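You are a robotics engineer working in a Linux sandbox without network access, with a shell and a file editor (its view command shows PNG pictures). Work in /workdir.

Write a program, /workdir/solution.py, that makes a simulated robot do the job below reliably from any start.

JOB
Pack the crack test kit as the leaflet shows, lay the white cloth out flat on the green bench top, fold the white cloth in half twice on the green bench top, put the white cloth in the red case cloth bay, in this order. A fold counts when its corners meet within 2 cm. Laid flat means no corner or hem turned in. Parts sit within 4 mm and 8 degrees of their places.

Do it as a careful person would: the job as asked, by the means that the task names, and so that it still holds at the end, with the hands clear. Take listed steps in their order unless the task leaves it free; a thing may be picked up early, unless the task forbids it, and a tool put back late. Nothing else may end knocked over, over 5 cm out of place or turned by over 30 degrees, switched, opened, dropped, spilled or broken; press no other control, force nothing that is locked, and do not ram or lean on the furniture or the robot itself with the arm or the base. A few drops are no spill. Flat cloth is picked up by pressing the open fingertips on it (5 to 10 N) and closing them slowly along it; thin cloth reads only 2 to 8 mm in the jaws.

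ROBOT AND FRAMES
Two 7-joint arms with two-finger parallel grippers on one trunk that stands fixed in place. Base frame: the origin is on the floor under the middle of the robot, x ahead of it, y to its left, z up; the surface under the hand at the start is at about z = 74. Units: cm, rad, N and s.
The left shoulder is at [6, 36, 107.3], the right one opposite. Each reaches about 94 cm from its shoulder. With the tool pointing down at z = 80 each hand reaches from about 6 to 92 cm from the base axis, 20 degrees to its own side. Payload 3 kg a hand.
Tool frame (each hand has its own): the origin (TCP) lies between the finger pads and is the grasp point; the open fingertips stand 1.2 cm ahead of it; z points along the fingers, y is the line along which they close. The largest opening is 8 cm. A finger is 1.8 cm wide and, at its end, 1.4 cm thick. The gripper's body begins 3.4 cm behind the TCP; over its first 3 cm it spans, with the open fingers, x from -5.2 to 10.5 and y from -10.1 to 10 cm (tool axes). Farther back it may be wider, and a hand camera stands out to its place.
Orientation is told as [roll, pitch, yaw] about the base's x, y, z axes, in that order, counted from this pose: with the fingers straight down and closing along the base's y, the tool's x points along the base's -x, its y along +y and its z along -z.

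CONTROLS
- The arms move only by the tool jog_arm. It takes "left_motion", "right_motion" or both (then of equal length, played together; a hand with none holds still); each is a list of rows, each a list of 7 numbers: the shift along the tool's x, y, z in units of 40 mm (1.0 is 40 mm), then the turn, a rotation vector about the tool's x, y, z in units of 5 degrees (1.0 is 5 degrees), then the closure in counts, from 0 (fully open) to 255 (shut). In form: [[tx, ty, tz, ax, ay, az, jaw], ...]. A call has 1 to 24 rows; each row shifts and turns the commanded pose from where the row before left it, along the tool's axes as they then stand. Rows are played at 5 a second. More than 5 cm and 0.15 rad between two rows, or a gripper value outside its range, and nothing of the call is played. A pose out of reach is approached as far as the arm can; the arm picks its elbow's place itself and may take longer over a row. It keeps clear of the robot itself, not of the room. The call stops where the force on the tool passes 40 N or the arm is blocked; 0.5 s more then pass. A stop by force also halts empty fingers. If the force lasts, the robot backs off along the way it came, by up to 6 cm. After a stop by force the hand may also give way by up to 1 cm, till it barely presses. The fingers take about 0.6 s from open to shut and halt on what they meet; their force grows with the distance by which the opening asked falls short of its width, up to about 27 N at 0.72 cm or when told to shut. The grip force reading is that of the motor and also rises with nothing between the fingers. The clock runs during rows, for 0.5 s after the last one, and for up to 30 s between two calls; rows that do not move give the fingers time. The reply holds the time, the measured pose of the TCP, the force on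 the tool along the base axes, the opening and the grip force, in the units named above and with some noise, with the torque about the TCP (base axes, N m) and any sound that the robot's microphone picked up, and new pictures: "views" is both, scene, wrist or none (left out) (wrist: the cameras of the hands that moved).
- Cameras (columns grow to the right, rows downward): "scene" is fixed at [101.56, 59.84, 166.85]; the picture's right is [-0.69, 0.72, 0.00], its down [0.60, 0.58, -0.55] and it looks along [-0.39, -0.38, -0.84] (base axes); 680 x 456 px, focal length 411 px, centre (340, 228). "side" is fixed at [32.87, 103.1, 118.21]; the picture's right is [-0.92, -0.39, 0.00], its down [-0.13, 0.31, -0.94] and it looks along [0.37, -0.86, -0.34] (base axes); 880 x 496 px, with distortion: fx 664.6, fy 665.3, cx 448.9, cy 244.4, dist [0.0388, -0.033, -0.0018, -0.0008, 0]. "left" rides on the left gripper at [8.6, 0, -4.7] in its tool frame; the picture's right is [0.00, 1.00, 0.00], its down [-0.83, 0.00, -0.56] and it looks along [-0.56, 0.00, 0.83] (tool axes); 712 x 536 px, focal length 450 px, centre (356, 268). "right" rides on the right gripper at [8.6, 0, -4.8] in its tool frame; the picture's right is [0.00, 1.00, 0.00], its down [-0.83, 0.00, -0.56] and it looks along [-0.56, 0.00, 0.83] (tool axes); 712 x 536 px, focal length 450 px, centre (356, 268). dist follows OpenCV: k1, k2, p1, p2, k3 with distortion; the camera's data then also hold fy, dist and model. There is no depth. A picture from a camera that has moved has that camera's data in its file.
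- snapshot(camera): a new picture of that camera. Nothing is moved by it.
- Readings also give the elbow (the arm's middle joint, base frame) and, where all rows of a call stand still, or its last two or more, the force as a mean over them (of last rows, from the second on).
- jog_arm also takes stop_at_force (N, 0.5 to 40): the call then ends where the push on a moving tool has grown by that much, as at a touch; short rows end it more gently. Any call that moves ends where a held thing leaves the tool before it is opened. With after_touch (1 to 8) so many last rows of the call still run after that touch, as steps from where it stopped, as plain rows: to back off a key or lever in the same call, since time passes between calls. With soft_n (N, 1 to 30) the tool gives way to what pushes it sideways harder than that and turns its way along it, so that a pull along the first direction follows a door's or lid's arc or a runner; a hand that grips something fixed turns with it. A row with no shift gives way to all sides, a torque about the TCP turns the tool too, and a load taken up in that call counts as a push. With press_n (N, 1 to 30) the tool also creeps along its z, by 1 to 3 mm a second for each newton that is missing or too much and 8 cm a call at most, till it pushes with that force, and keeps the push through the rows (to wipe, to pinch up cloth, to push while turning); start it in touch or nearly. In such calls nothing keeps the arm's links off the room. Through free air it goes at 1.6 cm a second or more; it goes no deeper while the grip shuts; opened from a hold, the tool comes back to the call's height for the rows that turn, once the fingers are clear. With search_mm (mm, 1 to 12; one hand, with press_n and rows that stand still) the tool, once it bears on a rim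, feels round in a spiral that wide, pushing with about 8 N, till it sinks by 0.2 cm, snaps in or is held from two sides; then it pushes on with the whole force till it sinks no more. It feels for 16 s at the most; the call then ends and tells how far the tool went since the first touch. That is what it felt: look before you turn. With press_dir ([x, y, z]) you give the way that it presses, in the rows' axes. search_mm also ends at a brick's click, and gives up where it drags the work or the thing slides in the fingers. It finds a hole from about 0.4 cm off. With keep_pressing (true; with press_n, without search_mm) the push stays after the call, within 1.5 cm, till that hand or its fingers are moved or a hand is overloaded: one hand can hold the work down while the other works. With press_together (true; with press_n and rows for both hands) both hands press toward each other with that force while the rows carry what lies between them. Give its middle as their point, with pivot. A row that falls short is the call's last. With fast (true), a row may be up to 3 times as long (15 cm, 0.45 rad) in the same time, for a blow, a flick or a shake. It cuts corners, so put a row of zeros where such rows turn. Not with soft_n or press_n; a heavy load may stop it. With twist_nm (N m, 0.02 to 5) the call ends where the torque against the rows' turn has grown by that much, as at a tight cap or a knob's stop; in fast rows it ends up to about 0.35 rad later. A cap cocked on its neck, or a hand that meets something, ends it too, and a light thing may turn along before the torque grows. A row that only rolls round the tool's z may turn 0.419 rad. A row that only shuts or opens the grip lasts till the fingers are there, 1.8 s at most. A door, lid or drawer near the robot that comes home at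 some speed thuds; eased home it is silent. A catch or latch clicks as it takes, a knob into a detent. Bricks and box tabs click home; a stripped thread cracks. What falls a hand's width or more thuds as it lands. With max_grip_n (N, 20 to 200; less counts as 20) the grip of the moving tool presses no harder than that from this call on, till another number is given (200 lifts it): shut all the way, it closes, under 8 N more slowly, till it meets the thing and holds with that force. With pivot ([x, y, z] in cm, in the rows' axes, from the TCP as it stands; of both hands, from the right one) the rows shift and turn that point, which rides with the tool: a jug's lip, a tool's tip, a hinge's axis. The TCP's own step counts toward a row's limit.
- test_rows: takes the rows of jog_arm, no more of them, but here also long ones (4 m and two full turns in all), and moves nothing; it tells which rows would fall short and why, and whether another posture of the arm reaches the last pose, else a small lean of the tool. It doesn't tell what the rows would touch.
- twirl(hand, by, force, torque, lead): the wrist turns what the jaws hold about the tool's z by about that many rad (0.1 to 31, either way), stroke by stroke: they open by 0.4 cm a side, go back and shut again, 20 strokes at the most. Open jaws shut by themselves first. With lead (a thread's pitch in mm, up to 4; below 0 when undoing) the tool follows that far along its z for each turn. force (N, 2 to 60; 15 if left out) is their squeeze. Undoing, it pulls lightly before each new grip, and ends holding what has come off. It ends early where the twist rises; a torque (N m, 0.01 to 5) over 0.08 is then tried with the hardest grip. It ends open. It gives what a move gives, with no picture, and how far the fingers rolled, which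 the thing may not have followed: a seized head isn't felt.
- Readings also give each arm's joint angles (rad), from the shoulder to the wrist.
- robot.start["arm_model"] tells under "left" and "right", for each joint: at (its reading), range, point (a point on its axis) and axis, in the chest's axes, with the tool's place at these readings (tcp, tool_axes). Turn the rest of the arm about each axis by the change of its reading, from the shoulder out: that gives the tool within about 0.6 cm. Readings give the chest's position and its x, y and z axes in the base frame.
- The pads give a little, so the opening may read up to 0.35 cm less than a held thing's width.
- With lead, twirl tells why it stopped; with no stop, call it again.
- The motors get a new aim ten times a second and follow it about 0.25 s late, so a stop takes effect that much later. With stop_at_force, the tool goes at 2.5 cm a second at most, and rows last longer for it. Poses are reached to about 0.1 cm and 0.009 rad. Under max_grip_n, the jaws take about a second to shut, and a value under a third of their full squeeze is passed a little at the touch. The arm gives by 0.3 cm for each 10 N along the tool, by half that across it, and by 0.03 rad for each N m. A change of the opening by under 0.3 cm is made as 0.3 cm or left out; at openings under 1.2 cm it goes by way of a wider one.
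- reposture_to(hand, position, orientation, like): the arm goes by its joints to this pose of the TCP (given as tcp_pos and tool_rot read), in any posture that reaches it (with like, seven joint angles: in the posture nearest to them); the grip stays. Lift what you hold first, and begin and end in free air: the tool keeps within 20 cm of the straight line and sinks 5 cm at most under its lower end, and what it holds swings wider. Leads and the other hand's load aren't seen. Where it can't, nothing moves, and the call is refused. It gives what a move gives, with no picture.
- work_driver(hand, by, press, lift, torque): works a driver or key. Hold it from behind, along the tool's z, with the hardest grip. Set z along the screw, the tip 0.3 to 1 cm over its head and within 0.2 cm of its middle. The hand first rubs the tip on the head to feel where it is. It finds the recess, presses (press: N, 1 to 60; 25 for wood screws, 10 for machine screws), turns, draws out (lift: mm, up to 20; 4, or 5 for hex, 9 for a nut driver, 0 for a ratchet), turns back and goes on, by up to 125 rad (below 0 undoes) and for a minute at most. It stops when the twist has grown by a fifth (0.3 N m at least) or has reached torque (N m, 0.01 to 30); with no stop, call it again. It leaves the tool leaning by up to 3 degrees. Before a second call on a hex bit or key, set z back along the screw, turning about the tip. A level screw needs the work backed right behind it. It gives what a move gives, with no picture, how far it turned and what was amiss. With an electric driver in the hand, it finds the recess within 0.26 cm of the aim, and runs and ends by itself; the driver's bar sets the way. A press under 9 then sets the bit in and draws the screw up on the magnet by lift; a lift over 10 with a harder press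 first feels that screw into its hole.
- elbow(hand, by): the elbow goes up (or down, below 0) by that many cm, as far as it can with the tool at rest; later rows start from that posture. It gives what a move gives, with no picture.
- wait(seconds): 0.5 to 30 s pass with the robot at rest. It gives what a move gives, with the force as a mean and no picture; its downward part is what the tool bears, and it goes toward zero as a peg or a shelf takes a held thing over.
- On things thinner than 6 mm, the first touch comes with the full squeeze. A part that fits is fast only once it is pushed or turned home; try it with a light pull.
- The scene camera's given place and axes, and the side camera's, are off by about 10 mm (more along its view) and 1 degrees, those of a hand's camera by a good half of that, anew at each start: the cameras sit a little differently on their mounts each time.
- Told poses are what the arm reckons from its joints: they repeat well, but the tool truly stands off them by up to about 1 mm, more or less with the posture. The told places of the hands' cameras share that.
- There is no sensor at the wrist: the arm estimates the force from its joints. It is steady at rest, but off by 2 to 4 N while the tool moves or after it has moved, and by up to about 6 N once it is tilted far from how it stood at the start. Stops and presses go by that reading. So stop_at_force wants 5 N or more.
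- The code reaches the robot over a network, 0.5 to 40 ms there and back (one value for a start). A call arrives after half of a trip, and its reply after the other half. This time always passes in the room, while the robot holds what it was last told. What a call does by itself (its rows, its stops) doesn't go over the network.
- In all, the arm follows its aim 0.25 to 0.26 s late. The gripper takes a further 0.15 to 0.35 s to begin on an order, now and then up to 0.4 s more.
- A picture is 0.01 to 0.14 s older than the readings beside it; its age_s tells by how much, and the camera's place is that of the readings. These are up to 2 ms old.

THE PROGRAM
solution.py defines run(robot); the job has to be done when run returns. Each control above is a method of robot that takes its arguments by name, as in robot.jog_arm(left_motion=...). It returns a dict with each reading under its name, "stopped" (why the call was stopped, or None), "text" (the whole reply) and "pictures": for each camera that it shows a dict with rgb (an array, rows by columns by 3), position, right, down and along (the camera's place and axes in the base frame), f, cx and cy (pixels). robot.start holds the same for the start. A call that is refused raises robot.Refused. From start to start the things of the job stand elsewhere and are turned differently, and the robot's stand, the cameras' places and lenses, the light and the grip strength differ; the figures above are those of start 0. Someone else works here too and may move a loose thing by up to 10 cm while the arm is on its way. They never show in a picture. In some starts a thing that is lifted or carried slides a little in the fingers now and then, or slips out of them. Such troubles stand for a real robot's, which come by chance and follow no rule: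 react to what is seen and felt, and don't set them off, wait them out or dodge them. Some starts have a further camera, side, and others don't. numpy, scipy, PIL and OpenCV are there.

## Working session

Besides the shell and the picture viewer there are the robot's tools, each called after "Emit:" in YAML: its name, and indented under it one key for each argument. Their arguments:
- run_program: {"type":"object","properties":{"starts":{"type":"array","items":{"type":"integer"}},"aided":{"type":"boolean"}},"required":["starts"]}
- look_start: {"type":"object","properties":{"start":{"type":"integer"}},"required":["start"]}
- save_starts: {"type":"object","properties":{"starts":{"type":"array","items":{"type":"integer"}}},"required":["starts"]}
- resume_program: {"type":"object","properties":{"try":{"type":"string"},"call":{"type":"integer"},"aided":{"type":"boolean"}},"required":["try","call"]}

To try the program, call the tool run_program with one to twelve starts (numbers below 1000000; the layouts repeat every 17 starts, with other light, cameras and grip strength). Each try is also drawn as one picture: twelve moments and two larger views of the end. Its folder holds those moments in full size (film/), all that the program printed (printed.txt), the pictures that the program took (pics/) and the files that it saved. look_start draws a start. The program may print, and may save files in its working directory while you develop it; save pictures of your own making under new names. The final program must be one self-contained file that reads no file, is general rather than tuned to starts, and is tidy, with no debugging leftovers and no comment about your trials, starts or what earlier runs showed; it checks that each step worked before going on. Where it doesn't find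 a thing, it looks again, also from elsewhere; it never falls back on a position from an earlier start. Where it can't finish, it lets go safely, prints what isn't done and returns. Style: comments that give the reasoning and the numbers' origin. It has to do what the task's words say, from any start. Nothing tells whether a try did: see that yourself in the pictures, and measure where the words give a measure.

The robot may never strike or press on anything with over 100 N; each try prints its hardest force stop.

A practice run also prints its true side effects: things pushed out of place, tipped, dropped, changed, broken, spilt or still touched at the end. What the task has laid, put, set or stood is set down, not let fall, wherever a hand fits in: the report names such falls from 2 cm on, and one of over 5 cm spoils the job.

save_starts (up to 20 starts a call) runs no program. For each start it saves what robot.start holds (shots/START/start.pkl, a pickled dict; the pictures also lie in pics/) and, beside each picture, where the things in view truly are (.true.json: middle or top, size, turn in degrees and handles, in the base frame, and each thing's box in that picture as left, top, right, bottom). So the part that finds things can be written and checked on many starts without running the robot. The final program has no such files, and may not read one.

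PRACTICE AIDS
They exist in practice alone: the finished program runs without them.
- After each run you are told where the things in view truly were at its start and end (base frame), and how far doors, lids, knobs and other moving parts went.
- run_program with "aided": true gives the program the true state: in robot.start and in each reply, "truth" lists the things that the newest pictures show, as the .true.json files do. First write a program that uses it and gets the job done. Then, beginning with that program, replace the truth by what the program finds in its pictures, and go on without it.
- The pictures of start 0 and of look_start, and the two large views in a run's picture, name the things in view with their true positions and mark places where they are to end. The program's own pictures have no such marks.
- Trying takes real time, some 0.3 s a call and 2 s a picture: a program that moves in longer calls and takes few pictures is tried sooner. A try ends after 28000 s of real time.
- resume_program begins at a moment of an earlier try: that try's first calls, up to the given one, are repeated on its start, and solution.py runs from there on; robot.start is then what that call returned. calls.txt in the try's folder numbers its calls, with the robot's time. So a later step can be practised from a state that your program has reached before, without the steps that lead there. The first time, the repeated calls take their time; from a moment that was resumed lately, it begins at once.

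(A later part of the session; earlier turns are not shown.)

```bash
cd /workdir && ls && wc -l dev/*.py && cat dev/m8_cloth.py
```

```text
dev
pics
runs
shots
solution.py
start0
tools
view
    45 dev/base.py
    23 dev/e_fold1.py
    33 dev/e_lay.py
    27 dev/e_mid.py
    38 dev/e_wipe.py
    27 dev/e_xfold.py
    47 dev/geom.py
    12 dev/logs.py
   159 dev/m1_motion.py
   112 dev/m2_room.py
   168 dev/m3_vision.py
   315 dev/m4_things.py
   146 dev/m5_place.py
   263 dev/m6_pack.py
   109 dev/m7_sheet.py
   389 dev/m8_cloth.py
    21 dev/o1.py
    16 dev/o2.py
    29 dev/o3.py
    43 dev/o4.py
    31 dev/o5.py
    25 dev/o6.py
    47 dev/off.py
    35 dev/offcal.py
    22 dev/t1.py
    13 dev/t2.py
    57 dev/t_log.py
    32 dev/t_pack.py
    98 dev/t_pack2.py
    92 dev/t_util.py
    15 dev/test_plan.py
  2489 total


# ---------------------------------------------------------------- handling the cloth

class Mishap(Exception):
    """The cloth has got away, or an arm was stopped while it held it."""


TOUCH_Z = BENCH_Z + FINGERTIP + 0.3
HOVER_Z = 88.0
# Where the right hand's camera looks for the cloth, from the case's middle.
CLOTH_VIEWS = [(4, -58), (4, -80), (4, -36), (22, -58)]


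def see_cloth(w, hand="right", near=None, distance=50):
    """Looks where the cloth should be, then from other headings and places till all of it is seen."""
    low, high = (w.near_edge + 0.4, w.case.middle[1] - 98.5), (w.near_edge + 60.5, w.case.middle[1] + 10)
    views, places = [], [w.case.xy(offset) for offset in CLOTH_VIEWS]
    xy = places.pop(0) if near is None else near
    for yaw in (0.0, 0.7, -0.7, 0.0, 0.7, -0.7):
        views.append(w.look_at(hand, xy, distance, yaw))
        sheet = Sheet(views, low, high, BENCH_Z + 0.3, [w.case.footprint] + w.leaflet[:1])
        if sheet.whole:
            return sheet
        hand, distance, xy = "right", 50, sheet.middle if sheet.found or not places else places.pop(0)
    raise Unfinished("the cloth is not to be seen")


def leaned(pose, toward):
    """The pose with the fingers swung toward a level vector, by its length in rad."""
    axes = Rotation.from_rotvec(np.cross(at(toward, 0), UP)).as_matrix() @ pose.axes
    roll, pitch, yaw = Rotation.from_matrix(axes @ TOOL_DOWN).as_euler("xyz")
    return pose.but(yaw=pose.yaw + wrap(yaw - pose.yaw), tilt=-pitch, roll=roll)


def within_reach(hand, pose):
    """The pose with the fingers swung outward where the arm is too short, and inward where it is too close."""
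    outward = unit(pose.p[:2] - SHOULDER[hand][:2])
    options = [leaned(pose, outward * lean) for lean in sorted(np.arange(-0.7, 0.46, 0.05), key=abs)]
    return options[np.argmax(np.minimum(Postures(hand, options).elbow_spare, 0.5))]


def facing(middle, z, span, angle=0.0, lean=0.0, splay=0.0):
    """Both hands shut, span apart and facing each other, the fingers closing along the heading angle."""
    poses = {}
    for hand, side in zip(HANDS, (1, -1)):
        pose = Pose(at(middle + side * span / 2 * left_of(heading(angle)), z), angle - side * math.pi / 2, splay, gap=0.0)
        poses[hand] = within_reach(hand, leaned(pose, lean * heading(angle)))
    return poses


def carry(w, stations, step, **options):
    """Takes the hands that hold the cloth through these poses."""
    hands = stations[0]
    stopped = w.arms.play({hand: [poses[hand] for poses in stations] for hand in hands}, step=step, **options)
    if (stopped and "stop_at_force" not in options) or min(map(w.arms.width, hands)) < 0.05:
        raise Mishap(stopped)
    return stopped


def set_fingertips(w, sheet, poses, force):
    """Presses the open fingertips on the cloth, unless a last look shows that it has been moved."""
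    arms = w.arms
    for hand in HANDS:
        if hand not in poses:
            w.park(hand)
    for hand in reversed(HANDS):
        if hand in poses and w.travel(hand, poses[hand].at_height(HOVER_Z)):
            return False
    for hand in poses:
        spots = sheet.inner_spots(1.0)
        spots = spots[np.linalg.norm(spots - poses[hand].p[:2], axis=1) < 18]
        view = w.look(hand)
        if view.read(view.project(np.c_[spots, np.full(len(spots), BENCH_Z + 0.3)]), "bench").sum() > 12:
            return False
    if arms.play({hand: [pose.at_height(TOUCH_Z + 2.3)] for hand, pose in poses.items()}):
        return False
    arms.play({hand: [pose.at_height(TOUCH_Z + 0.5)] for hand, pose in poses.items()}, step=0.7)
    # The push takes about 2 s to build up; before that the pads slide on the cloth.
    arms.play({hand: [arms.aim[hand]] * 14 for hand in poses}, press_n=force)
    return True


def withdraw(w, hands):
    w.arms.play({hand: [w.arms.aim[hand].at_height(max(w.arms.aim[hand].p[2], HOVER_Z))] for hand in hands})


def slide(w, sheet, hand, pose, shift, turn):
    """Slides the cloth under the fingertips. It grips itself better than the bench, so its layers keep together."""
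    if set_fingertips(w, sheet, {hand: pose}, 6):
        start = w.arms.aim[hand]
        w.arms.move(hand, start.but(p=start.p + at(shift, 0), yaw=start.yaw + turn), step=1.0, turn=0.1, press_n=6)
    withdraw(w, [hand])


def pinch(w, sheet, poses, force):
    """Pinches up the cloth, with one hand or both. Returns whether all hold it; if not, it is left lying."""
    arms = w.arms
    if set_fingertips(w, sheet, poses, force):
        for _ in range(4):
            # A pleat that buckles between the pads reads as a thing that left them, which ends the call.
            widest = max(arms.aim[hand].gap for hand in poses)
            gaps = list(np.arange(widest - 0.5, 1.3, -1.0)) + [0.0, 0.0]
            if not arms.play({hand: [arms.aim[hand].but(gap=min(gap, arms.aim[hand].gap)) for gap in gaps] for hand in poses}, press_n=force):
                break
            for hand in poses:
                arms.aim[hand] = arms.aim[hand].but(gap=arms.width(hand))
        for _ in range(2):
            # Fingers that have halted on the pleat only squeeze it when they shut anew.
            weak = [hand for hand in poses if arms.reply[hand + "_grip_force"] < 10]
            if weak:
                arms.play({hand: [arms.aim[hand].but(gap=gap) for gap in (1.6, 0.0, 0.0)] for hand in weak}, press_n=force)
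        arms.play({hand: [arms.aim[hand].at_height(TOUCH_Z + 1.5 + 0.05 * force).but(gap=0.0)] for hand in poses}, step=1.0)
        if min(map(arms.width, poses)) > 0.08:
            return True
        # Opening on the bench smooths out what the other hand had gathered.
        arms.play({hand: [pose.at_height(TOUCH_Z).but(gap=0.0)] for hand, pose in poses.items()}, step=0.7)
        arms.play({hand: [arms.aim[hand].but(gap=share * pose.gap) for share in (0, 0, 0, 0.5, 1)] for hand, pose in poses.items()}, press_n=7)
    withdraw(w, poses)
    return False


def drop_over_bench(w):
    """After a mishap: what still hangs in a hand is brought over the bench and laid down drawn out."""
    arms, middle = w.arms, np.array([w.near_edge + 12, w.case.middle[1] - 50])
    holding = [hand for hand in HANDS if arms.width(hand) > 0.05 and arms.aim[hand].gap == 0]
    for hand in HANDS:
        if hand not in holding:
            arms.set_gap(hand, 8.0)
            w.park(hand)
    if len(holding) == 2:
        span = np.linalg.norm(arms.aim["left"].p - arms.aim["right"].p)
        stations = [facing(middle, 114, span), facing(middle + [22, 0], TOUCH_Z + 2, span)]
    else:
        stations = [{hand: within_reach(hand, arms.aim[hand].but(p=at(xy, z), tilt=0.0, roll=0.0)) for hand in holding}
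                    for xy, z in ((arms.aim[holding[0]].p, 114), (middle, 120), (middle + [22, 8], TOUCH_Z + 2))] if holding else []
    if holding:
        arms.play({hand: [poses[hand] for poses in stations] for hand in holding}, step=2.0)
        arms.play({hand: [arms.aim[hand].but(gap=8.0)] for hand in holding})
        withdraw(w, holding)


# ---------------------------------------------------------------- laying it flat

def corner_pinch(corner, partner):
    """The pinch on a corner, 2.4 cm along its side hem and closing along it, facing the other corner."""
    shared, side = sorted(corner.legs, key=lambda leg: -leg @ (partner.xy - corner.xy))
    across = left_of(side) * np.sign(left_of(side) @ shared)
    return Pose(at(corner.xy + 2.4 * side + 1.1 * across, TOUCH_Z), bearing_of(across), gap=3.0)


def usable(w, hand, poses, spare, room):
    postures = Postures(hand, poses)
    return (postures.spare > spare) & (postures.clearance(w.obstacles()) > room)


def slid(xy, centre, shift, turn):
    return centre + shift + (xy - centre) @ turn_z(turn)[:2, :2].T


def plan_pinches(w, sheet, pair):
    """The least slide of the cloth after which the hands can pinch this pair of corners, left and right.
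    Returns (cost, shift, turn, the pinches as the cloth now lies), or None."""
    line = bearing_of(pair[0].xy - pair[1].xy) - math.pi / 2
    pinches = {hand: corner_pinch(corner, partner) for hand, corner, partner in zip(HANDS, pair, pair[::-1])}
    spots, moves = sheet.inner_spots(0.3)[::5], []
    for turn in np.arange(-4, 5) * 0.35:
        # Hands on a line more than 0.9 rad from the shoulders' line would cross the arms.
        if abs(wrap(line + turn)) < 0.9:
            shifts = lattice(np.arange(-30, 31, 2.0), np.arange(-36, 45, 2.0))
            places = slid(spots, sheet.middle, shifts[:, None], turn)
            on_bench = (places[..., 0] > w.near_edge) & (places[..., 0] < w.near_edge + 61) & (places[..., 1] > w.case.middle[1] - 99)
            places = np.concatenate([places, np.full(places.shape[:2] + (1,), BENCH_Z)], -1)
            free = np.min([column.distance(places).min(1) for column in [w.case.footprint] + w.leaflet[:1]], axis=0) > 2
            moves += [(np.linalg.norm(shift) + 30 * abs(turn), shift, turn) for shift, fine in zip(shifts, free & (on_bench.mean(1) > 0.9))
                      if fine or not (turn or shift.any())]
    moves.sort(key=lambda move: move[0])
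    for first in range(0, len(moves), 200):
        some = moves[first:first + 200]
        # A slide aims well inside the limits, since it is not exact.
        slack, fine = np.array([1.5 * (cost > 0) for cost, _, _ in some]), True
        for hand, side in zip(HANDS, (1, -1)):
            pose = pinches[hand]
            poses = [pose.but(p=at(slid(pose.p[:2], sheet.middle, shift, turn), TOUCH_Z), yaw=wrap(pose.yaw + turn + side * math.pi / 2) - side * math.pi / 2)
                     for _, shift, turn in some]
            fine &= usable(w, hand, poses, 0.5 + slack, 0.5 + slack * 0.5) & (np.array([q.p[0] for q in poses]) > w.near_edge + 3 + slack)
        if fine.any():
            return (*some[fine.argmax()], pinches)
    return None


def plan_lift(w, sheet, shunned):
    """Chooses two corners that seem to share a hem; those near the shunned spots have been tried in vain."""
    corners, pairs = sheet.corners()[:6], []
    for a in corners:
        for b in corners:
            line = b.xy - a.xy
            astray = sum(1 - max(leg @ unit(line) * way for leg in corner.legs) for corner, way in ((a, 1), (b, -1)))
            if 14 < np.linalg.norm(line) < CLOTH_SIDE + 1.5 and line[1] < 0.5 * np.linalg.norm(line):
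                vain = sum(np.linalg.norm(corner.xy - xy) < 3 for corner in (a, b) for xy in shunned)
                pairs.append((a.doubt + b.doubt + 2 * astray + 0.3 * vain, (a, b)))
    best = None
    for doubt, pair in sorted(pairs, key=lambda option: option[0]):
        if best and doubt > best[0]:
            break
        plan = plan_pinches(w, sheet, pair)
        if plan and (not best or doubt + 0.02 * plan[0] < best[0]):
            best = (doubt + 0.02 * plan[0], *plan[1:])
    if not best:
        raise Unfinished("no two corners of the cloth can be got at")
    return best[1:]


def slide_whole(w, sheet, shift, turn):
    """Slides the cloth by a spot on its leading side, so that it is pulled rather than pushed."""
    spots = sheet.inner_spots(2.0)
    lead = sheet.middle + 10 * unit(shift) / (1 + 5 * abs(turn))
    spots, options = spots[np.argsort(np.linalg.norm(spots - lead, axis=1))[:60]], []
    for hand in HANDS:
        starts = [Pose(at(xy, TOUCH_Z), yaw, gap=7.0) for xy in spots for yaw in np.arange(-1.8, 1.81, 0.3)]
        ends = [q.but(p=at(slid(q.p[:2], sheet.middle, shift, turn), TOUCH_Z), yaw=q.yaw + turn) for q in starts]
        tips = np.array([[q.p[:2] + side * 4.2 * left_of(heading(q.yaw)) for side in (-1, 1)] for q in starts])
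        fine = (sheet.read(sheet.depth, tips).min(1) > 1.5) & usable(w, hand, starts, 0.5, 0.5) & usable(w, hand, ends, 0.5, 0.5)
        options += [(np.linalg.norm(a.p[:2] - lead) + 2 * (hand == "left"), hand, a, b)
                    for a, b, ok in zip(starts, ends, fine) if ok and b.p[0] > w.near_edge + 6]
    if not options:
        raise Unfinished("no hand can slide the cloth")
    _, hand, start, end = min(options, key=lambda option: option[0])
    slide(w, sheet, hand, start, (end.p - start.p)[:2], turn)


def laying_line(w):
    """The y along which the cloth is laid: as far left as case and leaflet allow, for the left arm's reach."""
    ys = w.case.middle[1] + np.arange(-43, -56, -1.0)
    room = [Postures("left", [facing(np.array([w.near_edge + x, y]), TOUCH_Z + 1.5, 35)["left"] for x in (25, 31, 37.5)]).clearance(w.obstacles()).min()
            for y in ys]
    return ys[np.argmax(np.minimum(room, 1.4))]


def spread(w):
    """Hangs the cloth by the two corners in front of the bench, draws the hem taut, and wipes the cloth
    over the bench's edge. A hem that touched down on the top first would stay tucked under."""
    arms, edge, y = w.arms, w.near_edge, laying_line(w)
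    left, right = (arms.aim[hand].p[:2] for hand in HANDS)
    span = np.clip(np.linalg.norm(left - right), 29, 33)
    half_way = ((left + right) / 2 + [edge + 14, y]) / 2
    carry(w, [facing(half_way, 100, (span + np.linalg.norm(left - right)) / 2, (bearing_of(left - right) - math.pi / 2) / 3),
              facing(np.array([edge + 14, y]), 114, span), facing(np.array([edge - 3.2, y]), 114, span)], 3.0)
    for _ in range(2):
        if span < 33.5:
            carry(w, [facing(np.array([edge - 3.2, y]), 114, CLOTH_SIDE)], 0.4, stop_at_force=6)
            span = arms.aim["left"].p[1] - arms.aim["right"].p[1]
    carry(w, [facing(np.array([edge + x, y]), z, span - 0.8) for x, z in ((-3.2, 114), (-3.2, 105), (11.5, 103), (24.5, 90), (37.5, 77))], 2.0)
    arms.play({hand: [arms.aim[hand].but(gap=3.0)] * 2 for hand in HANDS})
    withdraw(w, HANDS)
    return np.array([edge + 22, y])


def is_flat(sheet):
    short, _, blunt = sheet.misfit(0.0, CLOTH_SIDE, CLOTH_SIDE)
    return sheet.area > 0.965 * CLOTH_SIDE ** 2 and short < 1.2 and blunt < 1.2


def lay_flat(w):
    """Returns the cloth as seen lying flat."""
    near, shunned = None, []
    for _ in range(12):
        sheet = see_cloth(w, near=near)
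        if is_flat(sheet):
            return sheet
        shift, turn, pinches = plan_lift(w, sheet, shunned)
        near = sheet.middle + shift
        if turn or shift.any():
            slide_whole(w, sheet, shift, turn)
            continue
        pinches = {hand: pose.but(yaw=wrap(pose.yaw + side * math.pi / 2) - side * math.pi / 2) for (hand, pose), side in zip(pinches.items(), (1, -1))}
        if pinch(w, sheet, pinches, 7):
            near, shunned = spread(w), []
        else:
            shunned += [pose.p[:2] for hand, pose in pinches.items()]
    raise Unfinished("the cloth does not lie flat")


# ---------------------------------------------------------------- folding

def fold(w, sheet, left, right, gap, force, y, turn, run, last_lean):
    """Folds the cloth along the line between two spots. It is lifted by that line, so that its halves hang
    with their corners together, and wiped over the bench's edge; the last run cm curve to the heading turn.
    Returns where it then lies, or None where it could not be pinched."""
    arms, edge = w.arms, w.near_edge
    start, span, angle = (left + right) / 2, np.linalg.norm(left - right), bearing_of(left - right) - math.pi / 2
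    # Fingers that point back let the cloth trail without a kink, and keep the wrists off the shoulders.
    way = [(start, HOVER_Z, angle, 0.0), (start, TOUCH_Z, angle, 0.0), (start, 95, angle, 0.0)]
    way += [(np.array([edge + x, y]), z, 0.0, -0.4) for x, z in ((-1.7, 95), (-1.7, 83), (3.8, 77.5))]
    middle = np.array([edge + 18.8, y])
    for share in np.arange(7) / 6:
        way.append((middle, 76.9, turn * share, last_lean))
        middle = middle + run / 6 * heading(turn * (share + 1 / 6))
    # Where the wrists would meet, the hands are splayed.
    for splay in (0.0, 0.15, 0.3):
        stations = [facing(xy, z, span, its_angle, lean, splay) for xy, z, its_angle, lean in way]
        if arms.would_reach({hand: [poses[hand] for poses in stations] for hand in HANDS}):
            break
    if not pinch(w, sheet, {hand: pose.but(gap=gap) for hand, pose in stations[1].items()}, force):
        return None
    carry(w, stations[2:4], 2.0)
    carry(w, stations[4:], 1.5)
    # The pinched ridge is let go and pushed over by the rear fingers.
    arms.play({hand: [arms.aim[hand].but(gap=2.6)] * 2 for hand in HANDS})
    arms.play({hand: [arms.aim[hand].moved(at(ahead * heading(turn), rise)) for ahead, rise in ((3, 0.3), (5, 2.5))] for hand in HANDS}, step=0.8)
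    withdraw(w, HANDS)
    return middle - 8 * heading(turn)


# The strip is left turned by this much, so that its middle line is 0.87 rad from the shoulders' line.
STRIP_HEADING = 0.7


def fold_to_strip(w, sheet):
    """Returns the strip as seen, its crease on the far side."""
    for _ in range(4):
        (near_left, near_right, far_right, far_left), _ = sheet.quad(0.0)
        inward = unit(near_right + far_right - near_left - far_left)
        # The far corners keep a wrinkle from the pinch, so the middle is measured from the near ones.
        left = near_left + unit(far_left - near_left) * CLOTH_SIDE / 2 + 1.6 * inward
        right = near_right + unit(far_right - near_right) * CLOTH_SIDE / 2 - 1.6 * inward
        place = fold(w, sheet, left, right, 6.0, 12, w.case.middle[1] - 47, STRIP_HEADING, 9, -0.4)
        if place is not None:
            return see_cloth(w, near=place, distance=42)
        sheet = see_cloth(w, near=sheet.middle)
        if not is_flat(sheet):
            break
    raise Mishap("the first fold was not pinched")


def fold_to_square(w, sheet):
    """Returns the square as seen, the second crease on the far side and the first on the left."""
    for _ in range(4):
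        (near_left, near_right, far_right, far_left), angle = sheet.quad(STRIP_HEADING)
        hems, crease = (near_left + near_right) / 2, (far_left + far_right) / 2
        # Pads 6.5 cm apart and a firm push gather both layers; narrower, the lower one stays down.
        place = fold(w, sheet, hems + 15.8 * unit(crease - hems), hems + 2.2 * unit(crease - hems), 6.5, 20, w.case.middle[1] - 38, 0.0, 4, 0.0)
        if place is not None:
            return see_cloth(w, near=place, distance=36)
        sheet = see_cloth(w, near=sheet.middle, distance=42)
    raise Mishap("the second fold was not pinched")


# ---------------------------------------------------------------- into the bay

def see_in_bay(w):
    views = [w.look_at("left", w.case.xy(Case.BAY), 36, yaw) for yaw in (0.0, -0.8)]
    return Sheet(views, w.case.middle - [21, 24], w.case.middle + [7.5, 21], Case.FLOOR + 0.7)


def put_in_bay(w, sheet):
    """Hanging from one point the square would fall into pleats. So it is turned with its second crease
    toward the case, taken by that crease and drawn low over the case's right wall."""
    arms, case = w.arms, w.case
    before, ahead, angle = case.xy((-8.5, -38)), case.yaw + math.pi / 2, 0.0
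    for gap, inside in [(2.6, 2.0), (2.6, 2.0), (3.2, 2.6), (3.2, 2.6), (3.8, 3.2), (3.8, 3.2)]:
        corners, angle = sheet.quad(angle)
        middle = corners.mean(0)
        if np.linalg.norm(middle - before) > 3 or abs(angle - ahead) > 0.15:
            slide(w, sheet, "left", Pose(at(middle, TOUCH_Z), angle - math.pi / 2), before - middle, ahead - angle)
            sheet, angle = see_cloth(w, "left", before, 36), ahead
            continue
        # One finger stands on the bench as a wall; the other rolls the crease against it.
        crease = (corners[2] + corners[3]) / 2 - 1.0 * left_of(heading(angle))
        grasp = Pose(at(crease + (gap / 2 - inside) * heading(angle), TOUCH_Z), angle - math.pi / 2, gap=gap)
        if pinch(w, sheet, {"left": grasp}, 9):
            break
        sheet = see_cloth(w, "left", before, 36)
    else:
        raise Mishap("the crease was not pinched")
    way = [(-7.5, -26, 80), (-7.5, -20, 85.5), (-7.5, -9, 85.5), (-7.2, -2, 81.5), (-6, 5, 79), (-3.8, 11.6, 77.3)]
    carry(w, [{"left": Pose(at(case.xy((x, y)), z), case.yaw, gap=0.0)} for x, y, z in way], 1.2)
    arms.set_gap("left", 2.0)
    withdraw(w, ["left"])
    bay = case.xy(Case.BAY)
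    for _ in range(3):
        sheet = see_in_bay(w)
        if not sheet.found:
            break
        if (np.abs((sheet.outline - bay) @ turn_z(case.yaw)[:2, :2]) < Case.BAY_HALF).all():
            return sheet
        corners, angle = sheet.quad(ahead)
        slide(w, sheet, "left", Pose(at(corners.mean(0), TOUCH_Z + 0.6), angle - math.pi / 2), bay - corners.mean(0), ahead - angle)
    raise Unfinished("the cloth does not lie within the bay")
```

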